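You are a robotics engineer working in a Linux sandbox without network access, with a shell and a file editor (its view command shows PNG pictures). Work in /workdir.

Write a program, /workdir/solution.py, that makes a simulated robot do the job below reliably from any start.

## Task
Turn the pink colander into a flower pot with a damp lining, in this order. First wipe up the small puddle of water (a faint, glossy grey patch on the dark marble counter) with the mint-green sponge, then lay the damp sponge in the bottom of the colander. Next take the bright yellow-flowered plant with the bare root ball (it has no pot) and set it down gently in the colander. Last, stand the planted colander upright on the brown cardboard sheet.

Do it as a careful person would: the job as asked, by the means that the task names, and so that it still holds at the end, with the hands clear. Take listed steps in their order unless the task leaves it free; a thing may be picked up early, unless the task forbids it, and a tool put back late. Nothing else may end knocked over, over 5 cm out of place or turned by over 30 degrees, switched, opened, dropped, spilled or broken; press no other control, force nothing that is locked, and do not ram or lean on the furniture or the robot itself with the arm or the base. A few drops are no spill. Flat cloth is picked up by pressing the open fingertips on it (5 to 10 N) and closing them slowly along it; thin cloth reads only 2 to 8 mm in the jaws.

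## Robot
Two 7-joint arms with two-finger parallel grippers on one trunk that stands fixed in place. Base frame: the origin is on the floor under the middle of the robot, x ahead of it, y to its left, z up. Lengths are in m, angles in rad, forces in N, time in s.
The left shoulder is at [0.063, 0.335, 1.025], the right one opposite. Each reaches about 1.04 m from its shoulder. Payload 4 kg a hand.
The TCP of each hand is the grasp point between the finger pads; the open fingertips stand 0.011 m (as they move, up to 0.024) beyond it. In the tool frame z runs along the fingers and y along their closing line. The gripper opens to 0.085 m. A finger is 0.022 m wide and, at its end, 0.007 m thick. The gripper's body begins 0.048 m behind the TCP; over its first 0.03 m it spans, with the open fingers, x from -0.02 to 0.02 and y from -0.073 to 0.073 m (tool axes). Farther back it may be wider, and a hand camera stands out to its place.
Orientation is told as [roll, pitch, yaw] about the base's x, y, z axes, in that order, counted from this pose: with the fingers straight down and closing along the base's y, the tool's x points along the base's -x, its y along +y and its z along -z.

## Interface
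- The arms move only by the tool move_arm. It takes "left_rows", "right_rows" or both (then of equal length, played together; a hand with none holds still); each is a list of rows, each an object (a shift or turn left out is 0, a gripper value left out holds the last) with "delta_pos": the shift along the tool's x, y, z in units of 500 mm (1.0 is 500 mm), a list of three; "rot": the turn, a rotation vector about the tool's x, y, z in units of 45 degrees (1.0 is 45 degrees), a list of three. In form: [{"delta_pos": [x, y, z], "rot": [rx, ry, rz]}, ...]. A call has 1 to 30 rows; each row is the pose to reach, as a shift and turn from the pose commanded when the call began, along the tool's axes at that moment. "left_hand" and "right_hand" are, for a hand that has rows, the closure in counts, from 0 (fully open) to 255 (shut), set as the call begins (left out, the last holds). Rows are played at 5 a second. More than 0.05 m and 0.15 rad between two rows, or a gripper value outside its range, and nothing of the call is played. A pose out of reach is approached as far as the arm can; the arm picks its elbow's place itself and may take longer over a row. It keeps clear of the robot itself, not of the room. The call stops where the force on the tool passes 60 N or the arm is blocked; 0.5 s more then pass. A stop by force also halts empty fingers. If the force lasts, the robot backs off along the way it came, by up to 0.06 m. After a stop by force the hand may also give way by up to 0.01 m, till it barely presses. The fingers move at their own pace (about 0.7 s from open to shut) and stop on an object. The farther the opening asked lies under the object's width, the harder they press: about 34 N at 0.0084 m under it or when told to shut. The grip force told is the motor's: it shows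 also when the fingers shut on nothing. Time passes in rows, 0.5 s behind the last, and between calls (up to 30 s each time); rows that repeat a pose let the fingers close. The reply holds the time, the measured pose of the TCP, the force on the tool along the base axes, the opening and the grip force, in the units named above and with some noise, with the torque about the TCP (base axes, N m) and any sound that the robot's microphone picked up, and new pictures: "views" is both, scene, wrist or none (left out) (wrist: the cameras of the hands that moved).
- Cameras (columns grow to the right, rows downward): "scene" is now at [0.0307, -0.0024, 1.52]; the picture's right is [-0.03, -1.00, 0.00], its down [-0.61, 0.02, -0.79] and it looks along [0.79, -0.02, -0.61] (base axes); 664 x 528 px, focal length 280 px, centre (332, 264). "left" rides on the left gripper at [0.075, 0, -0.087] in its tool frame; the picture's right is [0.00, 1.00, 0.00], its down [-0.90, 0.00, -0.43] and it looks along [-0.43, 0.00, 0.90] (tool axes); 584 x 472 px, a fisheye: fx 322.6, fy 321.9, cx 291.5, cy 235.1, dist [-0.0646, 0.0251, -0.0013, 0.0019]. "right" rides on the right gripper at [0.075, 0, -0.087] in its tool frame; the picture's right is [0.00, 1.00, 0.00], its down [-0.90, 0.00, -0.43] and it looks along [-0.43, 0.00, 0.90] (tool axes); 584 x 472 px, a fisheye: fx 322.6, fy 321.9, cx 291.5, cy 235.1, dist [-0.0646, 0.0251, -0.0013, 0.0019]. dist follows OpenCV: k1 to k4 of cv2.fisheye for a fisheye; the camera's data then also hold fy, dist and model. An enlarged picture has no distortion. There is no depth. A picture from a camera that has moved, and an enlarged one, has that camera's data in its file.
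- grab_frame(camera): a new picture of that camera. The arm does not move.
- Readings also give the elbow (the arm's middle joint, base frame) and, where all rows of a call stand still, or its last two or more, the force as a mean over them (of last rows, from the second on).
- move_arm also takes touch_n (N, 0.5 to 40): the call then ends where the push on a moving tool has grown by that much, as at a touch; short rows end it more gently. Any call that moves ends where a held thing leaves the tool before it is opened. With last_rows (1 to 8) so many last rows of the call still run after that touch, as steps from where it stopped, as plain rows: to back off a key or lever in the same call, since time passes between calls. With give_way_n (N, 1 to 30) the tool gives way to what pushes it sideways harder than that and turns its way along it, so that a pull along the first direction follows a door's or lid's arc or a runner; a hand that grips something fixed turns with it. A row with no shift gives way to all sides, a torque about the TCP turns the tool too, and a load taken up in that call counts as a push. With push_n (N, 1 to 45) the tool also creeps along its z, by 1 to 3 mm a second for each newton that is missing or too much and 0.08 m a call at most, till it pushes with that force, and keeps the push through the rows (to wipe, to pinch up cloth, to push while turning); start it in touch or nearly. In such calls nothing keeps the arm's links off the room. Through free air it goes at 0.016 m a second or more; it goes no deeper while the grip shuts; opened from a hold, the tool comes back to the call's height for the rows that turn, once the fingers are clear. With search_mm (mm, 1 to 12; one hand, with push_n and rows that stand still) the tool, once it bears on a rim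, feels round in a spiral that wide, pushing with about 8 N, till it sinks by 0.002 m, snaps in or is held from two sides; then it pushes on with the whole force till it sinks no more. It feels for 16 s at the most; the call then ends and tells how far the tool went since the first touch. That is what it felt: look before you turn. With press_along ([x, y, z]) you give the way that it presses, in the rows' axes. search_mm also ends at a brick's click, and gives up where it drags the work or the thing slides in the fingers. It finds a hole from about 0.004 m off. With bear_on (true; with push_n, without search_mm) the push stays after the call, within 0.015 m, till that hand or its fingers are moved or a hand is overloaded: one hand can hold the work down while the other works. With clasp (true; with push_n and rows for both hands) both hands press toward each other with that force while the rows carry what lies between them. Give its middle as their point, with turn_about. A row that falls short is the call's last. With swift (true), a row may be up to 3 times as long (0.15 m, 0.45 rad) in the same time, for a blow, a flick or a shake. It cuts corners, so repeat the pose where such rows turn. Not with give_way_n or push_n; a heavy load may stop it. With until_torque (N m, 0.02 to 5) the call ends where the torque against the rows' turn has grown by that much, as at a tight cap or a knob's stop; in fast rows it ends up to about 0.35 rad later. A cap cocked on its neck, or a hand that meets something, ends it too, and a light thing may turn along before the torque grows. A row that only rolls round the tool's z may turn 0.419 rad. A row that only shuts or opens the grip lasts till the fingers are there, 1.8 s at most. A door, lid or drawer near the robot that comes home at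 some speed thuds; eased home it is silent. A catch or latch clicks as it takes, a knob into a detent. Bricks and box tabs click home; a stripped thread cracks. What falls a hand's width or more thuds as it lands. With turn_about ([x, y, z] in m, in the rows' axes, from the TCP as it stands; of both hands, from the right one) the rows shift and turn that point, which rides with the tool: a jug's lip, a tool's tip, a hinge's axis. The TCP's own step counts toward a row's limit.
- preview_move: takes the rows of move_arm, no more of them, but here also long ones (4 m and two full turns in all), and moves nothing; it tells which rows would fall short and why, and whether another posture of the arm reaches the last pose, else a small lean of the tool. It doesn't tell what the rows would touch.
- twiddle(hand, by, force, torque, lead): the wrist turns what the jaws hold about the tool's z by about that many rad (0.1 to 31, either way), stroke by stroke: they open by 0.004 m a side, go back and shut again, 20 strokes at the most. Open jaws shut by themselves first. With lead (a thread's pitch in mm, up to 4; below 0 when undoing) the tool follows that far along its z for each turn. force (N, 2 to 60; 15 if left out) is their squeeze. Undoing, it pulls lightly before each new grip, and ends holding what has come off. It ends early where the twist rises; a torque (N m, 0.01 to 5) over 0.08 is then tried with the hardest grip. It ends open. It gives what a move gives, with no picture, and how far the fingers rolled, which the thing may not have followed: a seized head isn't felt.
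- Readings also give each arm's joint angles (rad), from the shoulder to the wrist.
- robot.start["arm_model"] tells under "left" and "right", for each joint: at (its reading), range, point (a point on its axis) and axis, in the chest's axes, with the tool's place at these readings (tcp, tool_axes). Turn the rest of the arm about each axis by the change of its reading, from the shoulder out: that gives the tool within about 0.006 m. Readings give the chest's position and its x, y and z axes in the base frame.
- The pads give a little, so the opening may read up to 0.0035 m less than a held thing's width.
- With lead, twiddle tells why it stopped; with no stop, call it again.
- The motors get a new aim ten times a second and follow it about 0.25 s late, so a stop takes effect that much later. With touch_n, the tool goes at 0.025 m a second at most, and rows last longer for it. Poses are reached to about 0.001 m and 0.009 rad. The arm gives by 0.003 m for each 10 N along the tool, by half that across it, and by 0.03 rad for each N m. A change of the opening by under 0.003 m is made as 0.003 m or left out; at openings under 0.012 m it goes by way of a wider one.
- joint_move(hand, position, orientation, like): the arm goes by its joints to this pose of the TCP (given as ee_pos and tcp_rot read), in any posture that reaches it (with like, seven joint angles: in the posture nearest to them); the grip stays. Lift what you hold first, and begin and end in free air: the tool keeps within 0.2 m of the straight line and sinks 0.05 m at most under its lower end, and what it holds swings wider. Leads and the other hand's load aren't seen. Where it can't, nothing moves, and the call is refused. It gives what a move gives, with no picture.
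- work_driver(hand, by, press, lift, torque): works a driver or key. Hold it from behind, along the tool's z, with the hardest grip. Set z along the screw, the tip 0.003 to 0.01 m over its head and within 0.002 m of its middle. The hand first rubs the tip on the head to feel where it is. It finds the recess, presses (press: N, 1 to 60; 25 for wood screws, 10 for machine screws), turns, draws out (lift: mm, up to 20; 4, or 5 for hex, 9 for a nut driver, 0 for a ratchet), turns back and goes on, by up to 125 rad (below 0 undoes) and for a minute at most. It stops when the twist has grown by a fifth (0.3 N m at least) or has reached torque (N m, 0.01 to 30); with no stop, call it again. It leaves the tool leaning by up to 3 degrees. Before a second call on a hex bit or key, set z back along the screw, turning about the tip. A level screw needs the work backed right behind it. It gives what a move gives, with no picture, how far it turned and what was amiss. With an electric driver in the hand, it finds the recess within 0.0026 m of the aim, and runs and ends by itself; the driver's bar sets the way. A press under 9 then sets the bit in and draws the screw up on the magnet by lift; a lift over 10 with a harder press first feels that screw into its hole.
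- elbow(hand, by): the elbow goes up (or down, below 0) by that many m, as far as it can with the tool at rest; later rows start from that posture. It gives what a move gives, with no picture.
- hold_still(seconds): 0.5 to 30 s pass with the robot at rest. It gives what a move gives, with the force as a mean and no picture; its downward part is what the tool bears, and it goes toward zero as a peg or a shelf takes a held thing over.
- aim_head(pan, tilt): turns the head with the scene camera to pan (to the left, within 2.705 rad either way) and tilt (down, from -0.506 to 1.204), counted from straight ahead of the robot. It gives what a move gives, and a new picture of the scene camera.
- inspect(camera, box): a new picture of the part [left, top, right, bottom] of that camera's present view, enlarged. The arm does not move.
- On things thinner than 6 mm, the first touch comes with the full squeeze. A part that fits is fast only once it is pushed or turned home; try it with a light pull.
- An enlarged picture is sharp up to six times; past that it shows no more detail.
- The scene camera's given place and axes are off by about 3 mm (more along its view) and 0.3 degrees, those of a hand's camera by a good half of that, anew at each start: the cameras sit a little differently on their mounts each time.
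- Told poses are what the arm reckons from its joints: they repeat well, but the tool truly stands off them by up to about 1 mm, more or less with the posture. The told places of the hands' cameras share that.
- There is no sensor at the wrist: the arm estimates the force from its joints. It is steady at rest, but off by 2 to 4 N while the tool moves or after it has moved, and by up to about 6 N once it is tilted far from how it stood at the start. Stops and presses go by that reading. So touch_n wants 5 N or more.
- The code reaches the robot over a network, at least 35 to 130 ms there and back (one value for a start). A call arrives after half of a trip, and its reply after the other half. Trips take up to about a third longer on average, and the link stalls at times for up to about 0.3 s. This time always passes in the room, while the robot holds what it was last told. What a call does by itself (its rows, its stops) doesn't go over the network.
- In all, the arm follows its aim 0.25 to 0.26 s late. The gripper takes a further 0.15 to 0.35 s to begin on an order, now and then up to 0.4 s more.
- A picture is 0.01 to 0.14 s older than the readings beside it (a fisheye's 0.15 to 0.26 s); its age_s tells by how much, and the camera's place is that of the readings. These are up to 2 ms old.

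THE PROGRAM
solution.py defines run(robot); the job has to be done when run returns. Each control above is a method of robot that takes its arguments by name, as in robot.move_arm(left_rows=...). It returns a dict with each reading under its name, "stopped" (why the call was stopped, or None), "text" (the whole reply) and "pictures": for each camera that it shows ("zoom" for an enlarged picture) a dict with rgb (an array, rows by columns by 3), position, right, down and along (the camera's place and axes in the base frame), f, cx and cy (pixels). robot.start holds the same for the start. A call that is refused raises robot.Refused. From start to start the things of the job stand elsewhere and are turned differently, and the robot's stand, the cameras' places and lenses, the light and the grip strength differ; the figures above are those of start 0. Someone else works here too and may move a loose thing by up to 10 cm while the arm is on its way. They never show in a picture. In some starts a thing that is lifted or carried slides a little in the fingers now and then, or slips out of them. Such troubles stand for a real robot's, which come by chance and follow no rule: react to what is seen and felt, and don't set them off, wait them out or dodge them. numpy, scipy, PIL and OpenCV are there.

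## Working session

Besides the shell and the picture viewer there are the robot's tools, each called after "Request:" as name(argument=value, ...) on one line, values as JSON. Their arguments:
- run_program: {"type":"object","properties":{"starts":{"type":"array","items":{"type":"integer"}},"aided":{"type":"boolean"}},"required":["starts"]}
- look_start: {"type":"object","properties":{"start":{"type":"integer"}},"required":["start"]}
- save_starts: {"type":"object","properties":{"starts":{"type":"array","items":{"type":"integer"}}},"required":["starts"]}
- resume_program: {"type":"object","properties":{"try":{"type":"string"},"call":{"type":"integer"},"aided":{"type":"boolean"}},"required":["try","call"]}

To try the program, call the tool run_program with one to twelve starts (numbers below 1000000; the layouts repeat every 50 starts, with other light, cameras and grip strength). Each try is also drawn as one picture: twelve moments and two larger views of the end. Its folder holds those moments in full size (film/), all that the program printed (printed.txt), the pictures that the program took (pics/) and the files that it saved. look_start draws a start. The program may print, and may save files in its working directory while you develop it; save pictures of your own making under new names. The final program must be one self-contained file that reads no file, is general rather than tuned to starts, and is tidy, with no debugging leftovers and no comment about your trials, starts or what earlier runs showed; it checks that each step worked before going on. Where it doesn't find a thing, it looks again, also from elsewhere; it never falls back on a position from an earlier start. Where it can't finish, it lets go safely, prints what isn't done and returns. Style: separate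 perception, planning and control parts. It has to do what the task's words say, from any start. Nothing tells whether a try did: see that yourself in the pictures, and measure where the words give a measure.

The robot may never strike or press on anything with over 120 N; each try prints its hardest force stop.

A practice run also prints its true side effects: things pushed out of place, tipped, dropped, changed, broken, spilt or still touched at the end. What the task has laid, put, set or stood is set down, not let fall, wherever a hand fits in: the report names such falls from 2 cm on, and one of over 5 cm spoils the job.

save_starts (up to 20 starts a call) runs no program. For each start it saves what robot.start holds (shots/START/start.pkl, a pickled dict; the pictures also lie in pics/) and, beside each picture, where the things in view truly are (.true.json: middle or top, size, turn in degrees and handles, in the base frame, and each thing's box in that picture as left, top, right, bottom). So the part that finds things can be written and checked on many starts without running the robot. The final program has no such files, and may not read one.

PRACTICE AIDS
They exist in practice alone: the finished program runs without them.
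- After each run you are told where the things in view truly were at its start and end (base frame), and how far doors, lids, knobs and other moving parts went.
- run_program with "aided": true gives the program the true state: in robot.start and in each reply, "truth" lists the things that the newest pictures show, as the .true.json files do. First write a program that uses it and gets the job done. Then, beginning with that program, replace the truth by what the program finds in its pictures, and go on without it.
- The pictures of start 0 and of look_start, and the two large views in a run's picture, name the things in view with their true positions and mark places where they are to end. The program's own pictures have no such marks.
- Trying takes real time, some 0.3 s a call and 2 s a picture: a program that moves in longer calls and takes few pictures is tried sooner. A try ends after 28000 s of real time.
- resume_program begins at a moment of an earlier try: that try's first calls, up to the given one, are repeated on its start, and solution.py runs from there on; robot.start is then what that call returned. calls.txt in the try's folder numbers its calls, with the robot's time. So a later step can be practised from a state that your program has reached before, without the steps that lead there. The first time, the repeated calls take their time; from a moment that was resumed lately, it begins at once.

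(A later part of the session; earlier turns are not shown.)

```bash
cd /workdir/work && cat src/c_plan.py src/d_ctl.py
```

```text
# ------------------------------------------------------------------ planning: the arms

SHOULDER = {'left': np.array([0.06, 0.33, 1.025]), 'right': np.array([0.06, -0.33, 1.025])}
JOINT_SIGNS = {'left': np.array([-1, 1, 1, 1, 1, 1, 1]), 'right': np.array([1, 1, -1, 1, -1, 1, -1])}
OUTWARD = {'left': 1, 'right': -1}
UPPER_ARM, FOREARM, HAND = 0.421, 0.314, 0.31
HALF_TURN = np.diag([-1.0, -1.0, 1.0])
JAW_SPAN = 0.085

# Balls that fill the gripper, its camera and the wrist: x, y, z in the tool frame, and radius.
HAND_SHAPE = np.array([
    [0, 0.048, 0.0, 0.013], [0, -0.048, 0.0, 0.013], [0, 0.054, -0.055, 0.022], [0, -0.054, -0.055, 0.022],
    [0, 0, -0.085, 0.042], [0, 0, -0.135, 0.048], [0, 0, -0.19, 0.047], [0, 0, -0.25, 0.05], [0, 0, -HAND, 0.056],
    [0.079, 0, -0.095, 0.02], [0.055, 0.03, -0.147, 0.02], [0.055, -0.03, -0.147, 0.02], [-0.04, 0, -0.098, 0.014]])

# Obstacles are upright posts: x, y, radius and top. These wide ones are the counter and the room
# that is left to whatever stands on it to either side of the work.
COUNTER_POST = (0.6, 0.0, 9.0, COUNTER)
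SURROUNDINGS = [COUNTER_POST, (0.6, 9.52, 9.0, COUNTER + 0.27), (0.6, -9.64, 9.0, COUNTER + 0.27),
                (0.6, 9.82, 9.0, COUNTER + 0.45), (0.6, -9.82, 9.0, COUNTER + 0.45)]


def limbs(side, angles):
    """Elbow, wrist and tool pose of a posture: seven joint angles, all counted the same way round."""
    upper = turn('ZYZ', angles[:3])
    fore = upper @ turn('y', angles[3])
    axes = fore @ turn('ZYZ', angles[4:]) @ HALF_TURN
    elbow = SHOULDER[side] + UPPER_ARM * upper[:, 2]
    wrist = elbow + FOREARM * fore[:, 2]
    return elbow, wrist, Pose(wrist + HAND * axes[:, 2], axes)


def ball_joint(axes, near):
    """The three angles of the shoulder or the wrist, with the first within a quarter turn of near."""
    first = near + wrap(bearing(axes[:, 2]) - near, np.pi)
    rest = turn('z', -first) @ axes
    return [first, np.arctan2(rest[0, 2], rest[2, 2]), np.arctan2(rest[1, 0], rest[1, 1])]


def posture(side, pose):
    """The posture for a pose that keeps the elbow high and the wrist least wound up."""
    reach = pose.backed(HAND).point - SHOULDER[side]
    span, along = np.clip(np.linalg.norm(reach), 0.15, UPPER_ARM + FOREARM - 1e-4), unit(reach)
    ahead = (span ** 2 + UPPER_ARM ** 2 - FOREARM ** 2) / (2 * span)
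    above = unit(UP - along[2] * along)
    options = []
    for swivel in (0.0, 0.35, -0.35):
        aside = np.cos(swivel) * above + np.sin(swivel) * np.cross(along, above)
        upper = unit(ahead * along + np.sqrt(UPPER_ARM ** 2 - ahead ** 2) * aside)
        fore = unit(span * along - UPPER_ARM * upper)
        hinge = unit(np.cross(upper, fore))
        frame, bend = np.column_stack([np.cross(hinge, upper), hinge, upper]), np.arccos(upper @ fore)
        wrist = ball_joint((frame @ turn('y', bend)).T @ pose.axes @ HALF_TURN, 0.0)
        options.append((abs(swivel) + abs(wrist[0]), np.array([*ball_joint(frame, bearing(along)), bend, *wrist])))
    return best_of(options)


def twist(side, pose):
    """How far the wrist is wound from its middle in that pose."""
    return abs(posture(side, pose)[[4, 6]].sum())


def reach_margin(side, *poses):
    """How far the worst of these poses is from the ends of the arm's joints, roughly in metres."""
    margins = []
    for pose in poses:
        span = np.linalg.norm(pose.backed(HAND).point - SHOULDER[side])
        angles = posture(side, pose)
        margins += [0.725 - span, span - 0.275, 0.15 * (1.98 - abs(angles[5])), 0.1 * (2.6 - abs(angles[6]))]
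    return min(margins)


def distances(side, postures, posts):
    """For each post, the least distance of the hand and the forearm from it in these postures."""
    balls = []
    for angles in postures:
        elbow, wrist, tool = limbs(side, angles)
        balls.append(np.column_stack([tool.point + HAND_SHAPE[:, :3] @ tool.axes.T, HAND_SHAPE[:, 3]]))
        balls.append([[*(wrist + share * (elbow - wrist)), 0.06] for share in (0.3, 0.65, 1.0)])
    balls, posts = np.vstack(balls)[:, None], np.reshape(posts, (-1, 4))
    beside = np.linalg.norm(balls[..., :2] - posts[:, :2], axis=-1) - posts[:, 2]
    over = balls[..., 2] - posts[:, 3]
    outside = np.hypot(np.maximum(beside, 0), np.maximum(over, 0)) + np.minimum(np.maximum(beside, over), 0)
    return (outside - balls[..., 3]).min(0)


def clearance(side, posts, *poses):
    return float(distances(side, [posture(side, pose) for pose in poses], posts).min(initial=1.0))


def colander_posts(colander):
    x, y, floor = colander.place
    top = floor + RIM_HEIGHT + 0.002
    if colander.yaw is None:
        return [(x, y, HANDLE_REACH + 0.008, top)]
    grips = [colander.place + (HANDLE_REACH - 0.014) * level(colander.yaw + half + off)
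             for half in (0, np.pi) for off in (-0.2, 0, 0.2)]
    return [(x, y, RIM_RADIUS, top)] + [(grip[0], grip[1], 0.022, top) for grip in grips]


def plant_posts(plant):
    crown = plant.ball + 0.13 * plant.axis
    return [(*plant.ball[:2], BALL_TOP, plant.ball[2] + BALL_TOP), (*crown[:2], CROWN_RADIUS, crown[2] + 0.07)]


def outstretched(side, direction, radius, z, lean):
    """The hand in front of its shoulder in that direction, leaning the same way."""
    return Pose(at_height(SHOULDER[side] + radius * level(direction), z), hand_axes(direction, lean))


def parked(side):
    return outstretched(side, OUTWARD[side] * np.radians(66), 0.39, 1.28, 0.4)


def plan_route(side, start, goal, posts):
    """Postures that lead from the start posture to the goal's, rising where the direct way is too tight."""
    end = posture(side, goal)
    posts = SURROUNDINGS + posts
    wanted = np.minimum(0.05, distances(side, [start, end], posts) - 0.004)
    shoulder, tuck = np.array([0, -1.0, 0, 0, 0, 0, 0]), np.array([0, -1.0, 0, 0.6, 0, 0, 0])
    detours = [[]] + [[(share, size * way) for share in shares] for size in (0.15, 0.3, 0.5, 0.75)
                      for way in (shoulder, tuck) for shares in ([0.5], [0.1], [0.9], [0.1, 0.9], [0.0, 1.0])]
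    routes = []
    for detour in detours:
        stops = [start] + [start + share * (end - start) + lift for share, lift in detour] + [end]
        legs = list(zip(stops, stops[1:]))
        passed = [angles for a, b in legs for angles in np.linspace(a, b, 2 + int(abs(b - a).max() / 0.1))]
        lack = np.maximum(wanted - distances(side, passed, posts), 0).sum()
        lack += max(max(stop[3] for stop in stops) - 2.45, 0)
        routes.append((lack + 0.001 * sum(abs(b - a).max() + 1 for a, b in legs), legs))
        if not detour and lack == 0:
            break
    return [stop for a, b in best_of(routes) for stop in straight_legs(side, a, b)]


def straight_legs(side, start, end):
    """Halve a turn of the joints until the tool hardly strays from the straight line on any leg."""
    first, middle, last = (limbs(side, angles)[2].point for angles in (start, (start + end) / 2, end))
    if np.linalg.norm(middle - (first + last) / 2) < 0.12 and middle[2] > min(first[2], last[2]) - 0.03:
        return [end]
    return straight_legs(side, start, (start + end) / 2) + straight_legs(side, (start + end) / 2, end)


def best_of(options):
    """The option of least cost among pairs of cost and option, or None."""
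    return min(options, key=lambda entry: entry[0])[1] if options else None


# ------------------------------------------------------------------ planning: the steps

SPONGE_GRIP = 0.024             # height of the TCP over the underside of the held sponge
STROKE = 0.055                  # half the length of a wiping stroke

BALL_GRIP = 0.008               # of the TCP over the middle of the held root ball
BALL_SHORT = 0.003              # and short of its axis
PICK_LEAN = np.radians(70)      # any steeper, and the hand camera meets the crown
RELEASE_LEAN = np.radians(57)   # any flatter, and the gripper meets the rim
RELEASE_AHEAD = 0.019           # the plant rights itself toward the hand as the hand leaves
RELEASE_HEIGHT = 0.1095         # any higher, and the wide top of the ball sticks in the open jaws
CARRY_HEIGHT = COUNTER + 0.205

WALL_GRIP, WALL_RADIUS, WALL_LEAN = 0.098, 0.103, np.radians(23)


def plan_sponge_grasp(sponge, posts):
    """Arm and pose that take the sponge across its width from above."""
    options = []
    for side in SHOULDER:
        for heading in (sponge.yaw, sponge.yaw + np.pi):
            for lean in (0.0, 0.3, -0.3):
                pose = Pose(sponge.place + SPONGE_GRIP * UP, hand_axes(heading, lean))
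                room = clearance(side, posts, pose, pose.backed(0.05), pose.backed(0.1))
                if reach_margin(side, pose, pose.backed(0.15)) > 0 and room > -0.01:
                    cost = 0.02 * twist(side, pose) + 0.1 * gap(pose.point, SHOULDER[side]) + 0.2 * abs(lean)
                    options.append((cost - 5 * min(room, 0.02), (side, pose)))
    return best_of(options)


def plan_stroke(side, puddle, posts):
    """The two ends of a stroke of the sponge's long side across the puddle, at the counter's height."""
    options = []
    for heading in np.radians(np.arange(-180, 180, 15)):
        middle = Pose(puddle + SPONGE_GRIP * UP, hand_axes(heading))
        for half in (STROKE, 0.6 * STROKE):
            ends = [middle.shifted(sign * half * middle.axes[:, 1]) for sign in (-1, 1)]
            room = clearance(side, posts, *ends, middle, *(end.backed(0.06) for end in ends))
            if reach_margin(side, *ends, *(end.backed(0.06) for end in ends)) > 0 and room > 0:
                options.append((0.01 * twist(side, middle) - min(room, 0.05) - half, ends))
    return best_of(options)


def release_pose(colander, heading):
    """Where the hand lets the plant go: its ball on the lining, the gripper just clear of the rim."""
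    return Pose(colander.place + RELEASE_AHEAD * level(heading) + RELEASE_HEIGHT * UP, hand_axes(heading, RELEASE_LEAN))


def plan_release_heading(side, colander, lining_yaw=None):
    """The heading for setting the plant in: along the sponge, so that the ball's edge lands on it."""
    options = []
    for heading in np.radians(np.arange(-110, 111, 3)):
        pose = release_pose(colander, heading)
        margin = reach_margin(side, pose, pose.raised_to(CARRY_HEIGHT), pose.backed(0.12))
        if margin > 0:
            cost = -min(margin, 0.05) + 0.02 * abs(heading + OUTWARD[side] * np.radians(55))
            if colander.yaw is not None:
                cost += 0.03 * max(0.5 - abs(wrap(heading - colander.yaw, np.pi)), 0)
            if lining_yaw is not None:
                cost += 0.3 * abs(wrap(heading - lining_yaw, np.pi))
            options.append((cost, heading))
    return best_of(options)


def ball_pose(plant, heading):
    """The jaws round the root ball, from the side that would have that heading were the plant upright."""
    tilt = tilt_to(plant.axis)
    return Pose(plant.ball + tilt @ (BALL_GRIP * UP - BALL_SHORT * level(heading)), tilt @ hand_axes(heading, PICK_LEAN))


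def plan_plant_grasp(plant, posts):
    """Arm and heading for taking the root ball: from the open side if it stands, from above if it lies."""
    options = []
    standing = plant.tilt < UPRIGHT
    for side in SHOULDER:
        for heading in np.radians(np.arange(10, 101, 3) if standing else np.arange(-180, 180, 5)):
            pose = ball_pose(plant, heading)
            way = [pose, pose.backed(0.06), pose.backed(0.12)]
            margin = reach_margin(side, *way, pose.raised_to(CARRY_HEIGHT if standing else COUNTER + 0.15))
            room = clearance(side, posts, *way)
            if margin > 0 and room > 0.003:
                awkward = abs(heading - np.radians(45)) if standing else 6 * abs(pose.axes[2, 1]) + pose.axes[2, 2]
                cost = 0.03 * awkward - min(margin, 0.04) - 2 * min(room, 0.06)
                options.append((cost + 0.1 * (side == 'left'), (side, heading)))
    return best_of(options)


def wall_pose(place, heading, roll):
    """The jaws astride the colander's wall, the fingers pointing down along it toward the heading."""
    return Pose(place - WALL_RADIUS * level(heading) + WALL_GRIP * UP, hand_axes(heading, WALL_LEAN, roll))


def plan_set_down(side, goal, roll):
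    """The pose that stands the held colander as near the goal as the arm reaches, and how far short it is."""
    heading = bearing(goal - SHOULDER[side])
    for short in np.arange(0, 0.3, 0.003):
        pose = wall_pose(goal - short * level(heading), heading, roll)
        if reach_margin(side, pose, pose.shifted(0.018 * UP)) > 0:
            break
    return pose, short


def plan_colander_grasp(colander, goal):
    """Arm, heading and roll for pinching the wall between the handles."""
    options = []
    for side in SHOULDER:
        facing = bearing(colander.place - SHOULDER[side])
        for roll in (np.pi / 2, -np.pi / 2):
            _, short = plan_set_down(side, goal, roll)
            for heading in facing + np.radians(np.arange(-75, 76, 3)):
                pose = wall_pose(colander.place, heading, roll)
                margin = reach_margin(side, pose, pose.backed(0.12))
                free = abs(wrap(heading - colander.yaw, np.pi))
                if margin > 0 and free > np.radians(38):
                    cost = (3 * short - min(margin, 0.04) - 0.05 * min(free, np.radians(55))
                            + 0.02 * abs(heading - bearing(goal - SHOULDER[side]))
                            + 0.01 * twist(side, pose) + 0.1 * gap(goal, SHOULDER[side]))
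                    options.append((cost, (side, heading, roll)))
    return best_of(options)

# ------------------------------------------------------------------ control

HEAD_TILT = 0.72
TOLD_AXES = np.diag([-1.0, 1.0, -1.0])          # of a tool whose roll, pitch and yaw read zero


class Setback(Exception):
    """A step did not go as planned; it may be tried again after a new look."""


def in_rows(start, goal, step, spin):
    """The poses along a straight line, easing in and out, no farther apart than step and spin."""
    count = int(max(np.linalg.norm(goal.point - start.point) / step, angle_between(start.axes, goal.axes) / spin)) + 1
    pace = np.ones(count)
    if count > 3:
        pace = np.minimum(np.minimum(np.arange(1, count + 3), np.arange(count + 2, 0, -1)) / 2.5, 1)
    return [start.toward(goal, share) for share in np.cumsum(pace) / pace.sum()]


class Rig:
    """The robot and its latest readings."""

    def __init__(self, robot):
        self.robot = robot
        self.readings = dict(robot.start)
        self.overview = None            # the scene camera's view straight ahead
        self.pan = None

    def call(self, control, **arguments):
        try:
            reply = getattr(self.robot, control)(**arguments)
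        except self.robot.Refused as refusal:
            raise Setback(f'{control} was refused: {refusal}')
        self.readings.update(reply)
        return reply

    def pose(self, side):
        return Pose(np.array(self.readings[side + '_ee_pos']), turn('xyz', self.readings[side + '_tcp_rot']) @ TOLD_AXES)

    def opening(self, side):
        return self.readings[side + '_grip_width']

    def look(self, side):
        return View(self.call('grab_frame', camera=side)['pictures'][side])

    def look_round(self, pan=0.0):
        view = View(self.call('aim_head', pan=pan, tilt=HEAD_TILT)['pictures']['scene'])
        self.pan = pan
        if pan == 0:
            self.overview = view
        return view

    def zoom(self, centre, half):
        if self.pan != 0:
            self.look_round()
        return View(self.call('inspect', camera='scene', box=self.overview.box(centre, half))['pictures']['zoom'])

    def play(self, side, goals, step, spin=0.08, **options):
        """Straight lines through the goals; returns why the robot stopped, or None."""
        poses = [pose for start, goal in zip([self.pose(side), *goals], goals) for pose in in_rows(start, goal, step, spin)]
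        for first in range(0, len(poses), 30):
            now = self.pose(side)
            rows = [{'delta_pos': (now.axes.T @ (pose.point - now.point) / 0.5).tolist(),
                     'rot': (Rotation.from_matrix(now.axes.T @ pose.axes).as_rotvec() / (np.pi / 4)).tolist()}
                    for pose in poses[first:first + 30]]
            stopped = self.call('move_arm', **{side + '_rows': rows}, **options)['stopped']
            if stopped:
                return stopped
        return None

    def expect(self, side, goal, stopped):
        if stopped:
            raise Setback(stopped)
        now = self.pose(side)
        if np.linalg.norm(now.point - goal.point) > 0.012 or angle_between(now.axes, goal.axes) > 0.08:
            raise Setback(f'the {side} hand fell short of {goal.point.round(3)}')

    def move(self, side, *goals, step=0.02, spin=0.08):
        """Straight lines through free air."""
        self.expect(side, goals[-1], self.play(side, goals, step, spin))

    def feel(self, side, *goals, touch=6):
        """Go slowly through the goals until the tool bears on something; tells whether it did."""
        stopped = self.play(side, goals, 0.005, touch_n=touch)
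        if stopped and 'as much as was asked' not in stopped:
            raise Setback(stopped)
        return bool(stopped)

    def travel(self, side, goal, posts):
        """Go by the joints to the goal, clear of the posts, and arrive in a good posture."""
        start = np.array(self.readings[side + '_joint angles']) * JOINT_SIGNS[side]
        route = plan_route(side, start, goal, posts)
        for angles, pose in zip(route, [limbs(side, angles)[2] for angles in route[:-1]] + [goal]):
            reply = self.call('joint_move', hand=side, position=pose.point.tolist(),
                              orientation=Rotation.from_matrix(pose.axes @ TOLD_AXES).as_euler('xyz').tolist(),
                              like=(angles * JOINT_SIGNS[side]).tolist())
            self.expect(side, pose, reply['stopped'])

    def park(self, side, posts):
        if np.linalg.norm(self.pose(side).point - parked(side).point) > 0.02:
            self.travel(side, parked(side), posts)

    def grip(self, side, opening):
        """Move the jaws and wait for them."""
        closure = int(round(255 * (1 - opening / JAW_SPAN)))
        for _ in range(2):
            if not self.call('move_arm', **{side + '_rows': [{'delta_pos': [0, 0, 0]}] * 4, side + '_hand': closure})['stopped']:
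                return

    def open(self, side):
        if self.opening(side) < JAW_SPAN - 0.002:
            self.grip(side, JAW_SPAN)
```

```bash
cd /workdir/work && cat src/e_job.py && cat dev.py && cat x1.py && cat tr.py && cat data.py && cat see.py && cat m.py
```

```text
# ------------------------------------------------------------------ the job

ATTEMPTS = 5
SPONGE_SQUEEZE, BALL_SQUEEZE = 0.052, 0.070     # openings asked of the jaws


@dataclass
class Load:
    """What a hand holds, and the pose in which it could put it down again."""
    side: str
    origin: Pose


class Job:
    """The four steps. Each looks before it acts, checks what it did, and raises Setback otherwise."""

    def __init__(self, robot):
        self.rig = Rig(robot)
        self.load = None
        self.puddle = None
        self.colander = None
        self.plant = None
        self.lining_yaw = None          # of the sponge in the colander
        self.head_error = np.zeros(3)   # of the scene camera at the colander, as a hand's camera shows it

    # ---- looking

    def posts(self):
        return (colander_posts(self.colander) if self.colander else []) + (plant_posts(self.plant) if self.plant else [])

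    def free_hands(self):
        return [side for side in SHOULDER if self.load is None or side != self.load.side]

    def views(self):
        """Ever more views of the counter: from the head, then from the free hands."""
        for pan in (0.0, 0.45, -0.45):
            yield self.rig.look_round(pan)
        for side in self.free_hands():
            for direction in (0.0, -0.7 * OUTWARD[side]):
                self.rig.travel(side, outstretched(side, direction, 0.5, 1.27, 0.75), self.posts())
                view = self.rig.look(side)
                self.rig.park(side, self.posts())
                yield view

    def search(self, name, finder):
        for view in self.views():
            found = finder(view)
            if found is not None:
                return found
        raise Setback(f'the {name} was not found')

    def survey(self):
        """Clear the view, and find the colander and the plant, which the arms have to go round."""
        for side in self.free_hands():
            self.rig.park(side, self.posts())
            self.rig.open(side)
        rough = self.search('colander', find_rim)
        view = self.rig.zoom(rough + 0.1 * UP, 0.18)
        place = find_rim(view, rough)
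        place = rough if place is None else place
        self.colander = Spot(place - self.head_error, find_handles(view, place))
        bloom = find_bloom(self.rig.overview)
        self.plant = None if bloom is None else Plant(bloom - BLOOM_REACH * UP, UP)

    def check_colander(self):
        seen = self.colander.place + self.head_error
        if colander_strays(self.rig.zoom(seen + 0.08 * UP, 0.27), seen):
            raise Setback('the colander has been moved')

    def watch_counter(self, side, point):
        """Two views of a place on the counter, from the head and from that hand."""
        heading = bearing(point - SHOULDER[side]) - 0.35 * OUTWARD[side]
        lookout = Pose(point - 0.2 * level(heading) + 0.17 * UP, hand_axes(heading, np.radians(45)))
        self.rig.travel(side, lookout, self.posts())
        return [self.rig.zoom(point, 0.17), self.rig.look(side)]

    # ---- the sponge

    def locate_sponge(self, view, near=None):
        """The sponge on the counter or in the colander."""
        inside = find_sponge(view, self.colander.place, COUNTER + LINING_HEIGHT)
        if inside is not None and gap(inside.place, self.colander.place) < 0.07:
            return inside
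        return find_sponge(view, near)

    def take_sponge(self):
        rig = self.rig
        sponge = self.search('sponge', self.locate_sponge)
        inside = sponge.place[2] > COUNTER
        plan = plan_sponge_grasp(sponge, [] if inside else self.posts())
        if plan is None:
            raise Setback('no hand can get at the sponge')
        side, grasp = plan
        rig.travel(side, grasp.backed(0.15), self.posts())
        for height in (0.06, 0.0):
            seen = self.locate_sponge(rig.look(side), sponge.place)
            if seen is None or gap(seen.place, sponge.place) > 0.025:
                raise Setback('the sponge is no longer where it was seen')
            grasp = Pose(seen.place + SPONGE_GRIP * UP, turn('z', wrap(seen.yaw - sponge.yaw, np.pi)) @ grasp.axes)
            sponge = seen
            rig.move(side, grasp.backed(max(height, 0.03)), step=0.018)
        if rig.feel(side, grasp) and rig.pose(side).point[2] > grasp.point[2] + 0.008:
            raise Setback('the fingers landed on the sponge')
        self.load = Load(side, grasp)
        rig.grip(side, SPONGE_SQUEEZE)
        rig.move(side, grasp.shifted((0.14 if inside else 0.04) * UP), step=0.014)
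        self.check_sponge()

    def check_sponge(self):
        side = self.load.side
        if not sponge_in_jaws(self.rig.look(side), self.rig.pose(side)):
            self.load = None
            raise Setback('the sponge is not in the hand')

    def wipe(self):
        rig = self.rig
        if self.puddle is None:
            rough = self.search('puddle', lambda view: find_puddle([view]))
            side = min(SHOULDER, key=lambda arm: gap(SHOULDER[arm], rough))
            self.puddle = find_puddle(self.watch_counter(side, rough), rough)
            if self.puddle is None:
                raise Setback('what looked like the puddle does not look wet from nearby')
            rig.park(side, self.posts())
        if self.load is None:
            self.take_sponge()
        side = self.load.side
        ends = plan_stroke(side, self.puddle, self.posts())
        if ends is None:
            raise Setback('there is no room to wipe')
        across = 0.012 * ends[0].axes[:, 0]
        corners = [ends[0].shifted(across), ends[1].shifted(across), ends[1].shifted(-across), ends[0].shifted(-across)]
        rig.travel(side, corners[0].shifted(0.06 * UP), self.posts())
        rig.move(side, corners[0].shifted(0.025 * UP))
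        self.check_sponge()
        if not rig.feel(side, corners[0].shifted(-0.008 * UP), touch=5):
            raise Setback('the sponge did not meet the counter')
        z = rig.pose(side).point[2]
        stopped = rig.play(side, [corner.raised_to(z) for corner in corners[1:]], 0.012, push_n=5)
        if stopped:
            raise Setback(stopped)
        rig.move(side, rig.pose(side).shifted(0.06 * UP), step=0.015)
        self.check_sponge()
        rest = find_puddle(self.watch_counter(side, self.puddle), self.puddle, size=0.014)
        if rest is not None:
            self.puddle = rest
            raise Setback('some water is left')

    def line(self):
        rig = self.rig
        if self.load is None:
            self.take_sponge()
        side = self.load.side
        heading = plan_release_heading('right', self.colander)
        if heading is None:
            raise Setback('the colander is out of reach')
        above = min((Pose(self.colander.place + 0.2 * UP, hand_axes(heading + half)) for half in (0, np.pi)),
                    key=lambda pose: twist(side, pose))
        rig.travel(side, above, self.posts())
        self.check_sponge()
        place = find_rim(rig.look(side), self.colander.place)
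        if place is None or gap(place + self.head_error, self.colander.place) > 0.022:
            raise Setback('the colander has been moved')
        self.head_error = self.head_error + self.colander.place - place
        self.colander.place = place
        down = Pose(place + (LINING_HEIGHT + SPONGE_GRIP) * UP, above.axes)
        rig.move(side, down.shifted(0.09 * UP), down.shifted(0.02 * UP), step=0.015)
        rig.feel(side, down.shifted(-0.012 * UP), touch=5)
        rig.grip(side, SPONGE_WIDTH + 0.012)
        self.load = None
        rig.move(side, down.shifted(0.04 * UP), down.shifted(0.135 * UP), step=0.02)
        lining = find_sponge(rig.look(side), place, COUNTER + LINING_HEIGHT)
        if lining is None or gap(lining.place, place) > 0.01 or abs(wrap(lining.yaw - heading, np.pi)) > 0.3:
            raise Setback('the sponge does not lie squarely in the bottom of the colander')
        self.lining_yaw = lining.yaw

    # ---- the plant

    def locate_plant(self):
        bloom = self.search('plant', find_bloom)
        view = self.rig.zoom(bloom - 0.1 * UP, 0.24)
        self.plant, _ = fit_ball([view], Plant(bloom - BLOOM_REACH * UP - self.head_error, UP), 0.04)

    def take_plant(self):
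        rig = self.rig
        plan = plan_plant_grasp(self.plant, colander_posts(self.colander))
        if plan is None:
            raise Setback('no hand can get at the root ball')
        side, heading = plan
        rig.travel(side, ball_pose(self.plant, heading).backed(0.12).shifted(0.03 * UP), self.posts())
        for _ in range(2):
            plant, fit = fit_ball([rig.look(side)], self.plant, 0.024)
            if fit < 0.4:
                raise Setback('the plant is no longer where it was seen')
            self.plant, grasp = plant, ball_pose(plant, heading)
            low = grasp.shifted(-0.012 * plant.axis)
            rig.move(side, low.backed(0.065))
        rig.move(side, low.shifted(-0.04 * tilt_to(plant.axis) @ level(heading)), low, grasp, step=0.007)
        self.load, self.plant = Load(side, grasp), None
        rig.grip(side, BALL_SQUEEZE)
        rig.move(side, grasp.shifted(0.015 * UP), step=0.005)
        self.check_plant()
        rig.move(side, grasp.raised_to(CARRY_HEIGHT), step=0.016)
        self.check_plant()

    def check_plant(self):
        if self.rig.opening(self.load.side) < BALL_SQUEEZE + 0.003:
            self.load = None
            raise Setback('the plant is not in the hand')

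    def pot(self):
        rig = self.rig
        if self.load is None:
            self.locate_plant()
            self.take_plant()
        side = self.load.side
        heading = plan_release_heading(side, self.colander, self.lining_yaw)
        if heading is None:
            raise Setback('the colander is out of reach')
        release = release_pose(self.colander, heading)
        rig.move(side, Pose(at_height(release.point, CARRY_HEIGHT), hand_axes(heading, PICK_LEAN)), step=0.022, spin=0.05)
        self.check_plant()
        self.check_colander()
        rig.move(side, release.shifted(0.06 * UP), release.shifted(0.016 * UP), step=0.01, spin=0.04)
        self.check_plant()
        rig.feel(side, release)
        rig.grip(side, JAW_SPAN)
        self.load = None
        here = rig.pose(side)
        for back in (0.03, 0.055, 0.08, 0.13):
            rig.move(side, here.backed(back).shifted(0.08 * back * UP), step=0.005 if back < 0.1 else 0.012)
        rig.look(side)
        self.plant = Plant(self.colander.place + POTTED_HEIGHT * UP, UP)
        rig.park(side, self.posts())
        rig.zoom(self.plant.ball + 0.06 * UP, 0.24)

    # ---- the colander

    def stand(self):
        rig = self.rig
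        sheet = self.search('cardboard sheet', find_sheet)
        self.plant = Plant(self.colander.place + POTTED_HEIGHT * UP, UP)
        if self.colander.yaw is None:
            self.colander.yaw = bearing(self.colander.place - rig.overview.origin)
        plan = plan_colander_grasp(self.colander, sheet.place)
        if plan is None:
            raise Setback("no hand can get at the colander's wall")
        side, heading, roll = plan
        grasp = wall_pose(self.colander.place, heading, roll)
        rig.grip(side, 0.045)
        rig.travel(side, grasp.backed(0.12), self.posts())
        rig.look(side)
        self.check_colander()
        rig.move(side, grasp.backed(0.06), step=0.015)
        if rig.feel(side, grasp):
            raise Setback("the fingers met the colander's rim")
        rig.grip(side, 0.0)
        rig.move(side, grasp.shifted(0.018 * UP), step=0.004)
        down, short = plan_set_down(side, sheet.place, roll)
        rig.move(side, down.shifted(0.016 * UP), step=0.014, spin=0.04)
        rig.feel(side, down.shifted(-0.002 * UP), touch=9)
        rig.grip(side, 0.04)
        rig.move(side, rig.pose(side).backed(0.08), step=0.012)
        self.colander = Spot(sheet.place)
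        self.plant = Plant(self.colander.place + POTTED_HEIGHT * UP, UP)
        self.survey()

    def recover(self):
        rig = self.rig
        for side in SHOULDER:
            pose = rig.pose(side)
            if side not in self.free_hands():
                rig.play(side, [pose.raised_to(max(pose.point[2], CARRY_HEIGHT))], 0.015)
            elif pose.point[2] < CARRY_HEIGHT:
                rig.play(side, [pose.backed(0.1)], 0.015)


def run(robot):
    job = Job(robot)
    for step in (job.wipe, job.line, job.pot, job.stand):
        for attempt in range(3 if step in (job.wipe, job.line) else 1):
            try:
                job.survey()
                step()
                break
            except Setback as setback:
                print(f'{step.__name__}: {setback}')
                job.recover()
        else:
            job.load = None
            job.survey()
            return


# dev only
import json as _json, sys as _sys
class _Spy:
    def __init__(s, robot):
        s.__dict__.update(_r=robot, log=[], truth={t['name']: t for t in robot.start.get('truth', [])}, tag='', n=0, trace=open('trace.txt', 'w'))
    def __getattr__(s, k):
        f = getattr(s._r, k)
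        if not callable(f) or k == 'Refused':
            return f
        def call(**kw):
            fr = _sys._getframe(1); names = []
            while fr:
                if isinstance(fr.f_locals.get('self'), Job): names.append(fr.f_code.co_name)
                fr = fr.f_back
            s.tag = '.'.join(names[::-1])
            s.n += 1
            try: r = f(**kw)
            except s._r.Refused as e:
                print(s.n, s.tag, k, 'REFUSED', e, kw, file=s.trace, flush=True); raise
            for t in r.get('truth', []):
                s.truth[t['name']] = t
            o = [s.n, r.get('t'), s.tag, k]
            for h in ('left', 'right'):
                if h + '_rows' in kw or kw.get('hand') == h:
                    o += [h[0], r.get(h + '_ee_pos'), 'F', r.get(h + '_wrist_force'), 'w', r.get(h + '_grip_width'), 'g', r.get(h + '_gripper_force'), 'q', np.round(r.get(h + '_joint angles', 0), 1).tolist()]
            if k in ('move_arm', 'joint_move'):
                o += ['|'] + [f"{n[:2]}{t['centre']} {t.get('yaw', '')} t{t.get('tilt', '')}" for n, t in s.truth.items() if n in {'survey': [], 'wipe': ['mint sponge'], 'line': ['mint sponge', 'colander']}.get(s.tag.split('.')[0], ['colander', 'yellow kalanchoe'])]
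            if r.get('stopped'): o += ['STOP', r['stopped'][:90]]
            if 'sound' in str(list(r)): o += [v for kk, v in r.items() if 'sound' in kk]
            print(*o, file=s.trace, flush=True)
            for cam, p in (r.get('pictures') or {}).items():
                s.log.append(dict(cam=cam, of=kw.get('camera', cam), tag=s.tag, n=s.n, t=r.get('t'), pos=[float(x) for x in p['position']], f=float(p['f']), truth=dict(s.truth),
                                  state={k: v for k, v in r.items() if k.endswith(('ee_pos', 'tcp_rot', 'grip_width'))}))
            if r.get('pictures'):
                _json.dump(s.log, open('piclog.json', 'w'))
            return r
        return call
_run = run
def run(robot):
    global SPY
    SPY = _Spy(robot)
    _run(SPY)
    T = SPY.truth
    if T: print('END', *[f"{n[:3]}{T[n]['centre']} t{T[n].get('tilt')}" for n in ('mint sponge', 'colander', 'yellow kalanchoe')])
def _ax():
    t = SPY.truth['yellow kalanchoe']
    return at_height(np.array(t['centre']) + turn('z', np.radians(t['yaw'])) @ OFF, COUNTER), t['yaw'], t['tilt'], np.array(t['centre'])
OFF=[.002,-.0096,0]
def _run(robot):
    rig=Rig(robot);s='right'
    home=_ax()[0]
    rig.move(s,rig.pose(s).backed(.0))
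    for k in range(13):
        H0,H1=np.radians(28),np.radians(58)
        p=_ax()[0]
        g=Pose(p+.040*UP,hand_axes(H0,np.radians(75)))
        rig.move(s,g.backed(.06),g,step=.012)
        rig.grip(s,.069);w=rig.opening(s)
        h=rig.pose(s);c=_ax()
        lat=(c[3]-h.point)@level(H0+np.pi/2)
        g=Pose(home+.040*UP,hand_axes(H1,np.radians(75)))
        rig.move(s,h.shifted(.012*UP),g.shifted(.012*UP),g,step=.008)
        rig.grip(s,.085)
        a,y,t,c0=_ax();fw=(a-g.point)@level(H1)
        o=f'lat {(np.degrees(H0)-c[1])%360:.0f} {lat*1000:.1f} w{w} | r{(np.degrees(H1)-y)%360:.0f} fw{fw*1000:.0f}:'
        for e in (19,22,25,28):
            rig.move(s,Pose(g.point,hand_axes(H1,np.radians(90-e))),spin=.02)
            a2,y2,t,c=_ax();o+=f' {e}:{(c-c0)@level(H1)*1000:.0f}/t{t}'
        print(o)
        rig.move(s,g,spin=.03)
        rig.move(s,g.backed(.07),step=.015)
        if _ax()[2]>10:break
import sys,glob,re
# tr.py run start from to
d=glob.glob(f'/workdir/runs/{sys.argv[1]}_start{sys.argv[2]}')[0]
a=int(sys.argv[3]);b=int(sys.argv[4]) if len(sys.argv)>4 else 999
for l in open(d+'/trace.txt'):
    n=int(l.split()[0])
    if a<=n<=b and ('move_arm' in l or 'joint_move' in l or 'elbow' in l):
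        l=l.replace('move_arm ','').replace(', ',' ').replace('0.','.').replace('.0 ',' ')
        l=re.sub(r'stopped in row (\d+) \(\w+ hand\):',r'r\1',l)
        print(l.strip()[:250])
import glob,json,os,sys,numpy as np,cv2
sys.path.insert(0,'/workdir/work')
from geo import load
def pics(d,tag=None,cam=None):
    f=[x for x in glob.glob(d+'/**/piclog.json',recursive=True)]
    if not f: return []
    L=json.load(open(f[0]));out=[];F=sorted(glob.glob(d+'/pics/*.json'));F=[x for x in F if '.true' not in x]
    J=[json.load(open(x)) for x in F];used=set()
    for e in L[::-1]:
        for i in range(len(F)-1,-1,-1):
            if i not in used and F[i].endswith('_'+e['cam']+'.json') and abs(J[i]['f']-e['f'])<.2 and np.allclose(J[i]['position'],e['pos'],atol=2e-4):
                used.add(i);e['file']=F[i][:-5]+'.png';break
    for e in L:
        if 'file' in e and (tag is None or e['tag']==tag or (tag.endswith('*') and e['tag'].startswith(tag[:-1]))) and (cam is None or e['cam']==cam):
            p=load(e['file']);p.update(truth=e['truth'],tag=e['tag'],state=e['state'],file=e['file'],run=os.path.basename(d),cam=e['cam']);out.append(p)
    return out
def allpics(pat,tag=None,cam=None):
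    out=[]
    for q in pat.split(','):
        for d in sorted(glob.glob(f'/workdir/runs/{q}*')): out+=pics(d,tag,cam)
    return out
def sheet(ims,n,w,names=None,path='/workdir/work/a.png'):
    L=[]
    h=int(w*ims[0].shape[0]/ims[0].shape[1])
    for i,im in enumerate(ims):
        im=np.ascontiguousarray(im)
        if im.ndim==2: im=np.dstack([im]*3)
        im=cv2.resize(im[...,::-1].astype(np.uint8),(w,h),interpolation=cv2.INTER_AREA)
        if names: cv2.putText(im,str(names[i]),(4,14),0,.45,(0,0,255),1)
        L.append(im)
    while len(L)%n:L.append(L[0]*0)
    cv2.imwrite(path,np.vstack([np.hstack(L[i:i+n]) for i in range(0,len(L),n)]))
exec(''.join(open('/workdir/work/src/'+f).read() for f in('a_head.py','b_see.py','c_plan.py')))
import cv2,numpy as np,glob,sys,os
# m.py rundir|last cols width names...
d=sys.argv[1]
if d=='last': d=sorted(glob.glob('/workdir/runs/*'))[-1]
elif not os.path.isdir(d): d=sorted(glob.glob(f'/workdir/runs/{d}*'))[-1]
n=int(sys.argv[2]);w=int(sys.argv[3]);L=[]
for a in sys.argv[4:]:
    for f in sorted(glob.glob(f'{d}/pics/{a}*.png') or glob.glob(f'{d}/{a}*.png') or glob.glob(f'{d}/{a}*.jpg')):
        im=cv2.resize(cv2.imread(f),(w,int(w*.8)),interpolation=cv2.INTER_AREA);cv2.putText(im,os.path.basename(f)[:-4],(4,16),0,.55,(0,0,255),2);L.append(im)
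while len(L)%n:L.append(L[0]*0)
cv2.imwrite('/workdir/work/a.png',np.vstack([np.hstack(L[i:i+n]) for i in range(0,len(L),n)]))
```

```bash
cd /workdir && ls runs | tail -20 && ls runs/023_start0/pics | tr '\n' ' ' && python work/tr.py 023 0 55 80; cat start0/pics/000_scene.true.json 2>/dev/null | head -60; ls shots | tr '\n' ' '
```

```text
019_start4
019_start5
019_start6
019_start7
019_start8
019_start9
020_start1
020_start5
021_start0
021_start1
021_start2
021_start3
021_start4
021_start5
021_start6
021_start7
022_start6
023_start0
023_start4
023_start6
000_left.json 000_left.png 000_right.json 000_right.png 000_scene.json 000_scene.png 006_scene.json 006_scene.png 007_zoom.json 007_zoom.png 008_scene.json 008_scene.png 012_zoom.json 012_zoom.png 013_right.json 013_right.png 017_scene.json 017_scene.png 020_right.json 020_right.png 023_right.json 023_right.png 029_right.json 029_right.png 033_right.json 033_right.png 038_right.json 038_right.png 041_zoom.json 041_zoom.png 042_right.json 042_right.png 043_scene.json 043_scene.png 044_zoom.json 044_zoom.png 048_right.json 048_right.png 049_right.json 049_right.png 055_right.json 055_right.png 060_scene.json 060_scene.png 061_zoom.json 061_zoom.png 062_scene.json 062_scene.png 063_zoom.json 063_zoom.png 067_right.json 067_right.png 069_right.json 069_right.png 078_zoom.json 078_zoom.png 088_right.json 088_right.png 094_zoom.json 094_zoom.png 095_scene.json 095_scene.png 096_zoom.json 096_zoom.png 097_scene.json 097_scene.png 101_right.json 101_right.png 102_zoom.json 102_zoom.png 118_scene.json 118_scene.png 119_zoom.json 119_zoom.png 55 106.1 pot.take_plant r [.6639 .3236 .9636] F [2.5 -1.2 2.5] w .0852 g .1 q [.9 1  1.2 -.3 -.3 .3] | co[.539 -.148 .976] -82 t0 ye[.723 .355 1.023] -126 t0
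57 107.1 pot.take_plant r [.6627 .3213 .9636] F [5.4 .1 1.9] w .0852 g  q [.9 1  1.2 -.3 -.3 .3] | co[.539 -.148 .976] -82 t0 ye[.723 .355 1.023] -126 t0
58 111.2 pot.take_plant r [.7078 .3623 .9528] F [4.3 -.6 1.1] w .0852 g .1 q [.9 1.1 .1 .9 -.4 -.1 .3] | co[.539 -.148 .976] -82 t0 ye[.723 .355 1.023] -126 t0
59 113 pot.take_plant r [.7079 .362 .9532] F [4.7 -.2 1.7] w .0808 g 32.8 q [.9 1.1 .1 .9 -.4 -.2 .3] | co[.539 -.148 .976] -82 t0 ye[.723 .356 1.023] -126 t0
60 114.3 pot.take_plant r [.7072 .3634 .9685] F [4.6 -2.7 -1.4] w .0808 g 32.4 q [.9 1.1 .1 .9 -.4 -.1 .3] | co[.539 -.148 .976] -82 t0 ye[.723 .358 1.038] -126 t0
61 117.3 pot.take_plant r [.7082 .3631 1.1137] F [3.5 -1.9 -2.8] w .0808 g 32.9 q [1 1 .4 .7 -.4 .2 .1] | co[.539 -.148 .976] -82 t0 ye[.724 .357 1.183] -126 t0
62 123.2 pot r [.5496 -.1312 1.1151] F [5 -.5 -2.1] w .0808 g 32.5 q [-1.1 .8 -1.6 2.1 .4  .4] | co[.539 -.148 .976] -82 t0 ye[.565 -.135 1.185] -117 t0
64 127 pot r [.5512 -.1317 1.0355] F [2.3 1 -.9] w .0808 g 32.6 q [-.9 .7 -1.4 2.1 .4 .1 .4] | co[.539 -.148 .976] -82 t0 ye[.576 -.123 1.101] -116 t13
65 128.8 pot r [.5508 -.1304 1.02] F [3.2 -.4 -.6] w .0808 g 32.2 q [-.9 .7 -1.3 2.1 .4  .4] | co[.539 -.148 .976] -82 t0 ye[.576 -.122 1.086] -117 t13
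66 13.7 pot r [.5506 -.1304 1.0192] F [2.7 -.3 .4] w .0852 g .1 q [-.9 .7 -1.3 2.1 .4  .4] | co[.539 -.148 .976] -82 t0 ye[.575 -.128 1.083] -118 t11
67 133.1 pot r [.5354 -.1502 1.0373] F [2.9 -.9 -1.5] w .0856 g .1 q [-1 .7 -1.5 2.1 .4 .1 .4] | co[.539 -.148 .976] -82 t0 ye[.561 -.142 1.087] -118 t5
68 135.3 pot r [.5218 -.1671 1.0534] F [3.5  -3.2] w .0856 g .6 q [-1.1 .7 -1.6 2.1 .4 .2 .4] | co[.539 -.148 .976] -82 t0 ye[.559 -.145 1.092] -117 t32
69 137.6 pot r [.5096 -.1831 1.0695] F [2.9 -.2 -2.8] w .0856 g .1 q [-1.2 .8 -1.7 2.1 .4 .3 .4] | co[.539 -.148 .976] -82 t0 ye[.551 -.155 1.1] -114 t47
70 139.6 pot r [.4833 -.216 1.1016] F [4.6 .1 -2.2] w .0856 g .5 q [-1.4 .8 -1.8 2.1 .4 .4 .5] | co[.539 -.148 .976] -82 t0 ye[.527 -.184 1.125] -111 t58
72 141.9 pot joint_move r [.5291 -.3696 1.0348] F [.9 4.3 -.2] w .0852 g .2 q [-1.3 .4 -1.4 1.9 .3 .7 .4] | co[.48 -.223 .986] -8 t9 ye[.465 -.216 1.054] -44 t50
73 143.7 pot joint_move r [.4866 -.5138 1.1248] F [1.8 -.3 -.9] w .0852 g .1 q [-1.2 .1 -1 1.7 .2 .9 .2] | co[.496 -.288 .976] -17 t0 ye[.483 -.262 1.039] -31 t56
74 147.2 pot joint_move r [.1854 -.4648 1.4565] F [1.4 -.6 -.9] w .0852 g  q [-.2 -.5 -.4 1.3 .9 1.8 -.7] | co[.496 -.288 .976] -17 t0 ye[.483 -.262 1.039] -31 t56
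75 15.6 pot joint_move r [.2182 -.6861 1.2798] F [1 .7 -.8] w .0852 g .1 q [-1.1 -.1  1.2 - 1.6 .0] | co[.496 -.288 .976] -17 t0 ye[.483 -.262 1.039] -31 t56
80 155.5 stand r [.2185 -.6857 1.2799] F [1 .9 -.7] w .0452 g .1 q [-1.1 -.1  1.2  1.6 .0] | co[.496 -.288 .976] -17 t0 ye[.483 -.262 1.039] -31 t56
0 1 10 11 12 13 14 15 16 17 18 19 2 20 21 22 23 24 25 26 27 28 29 3 4 5 6 7 8 9 
```

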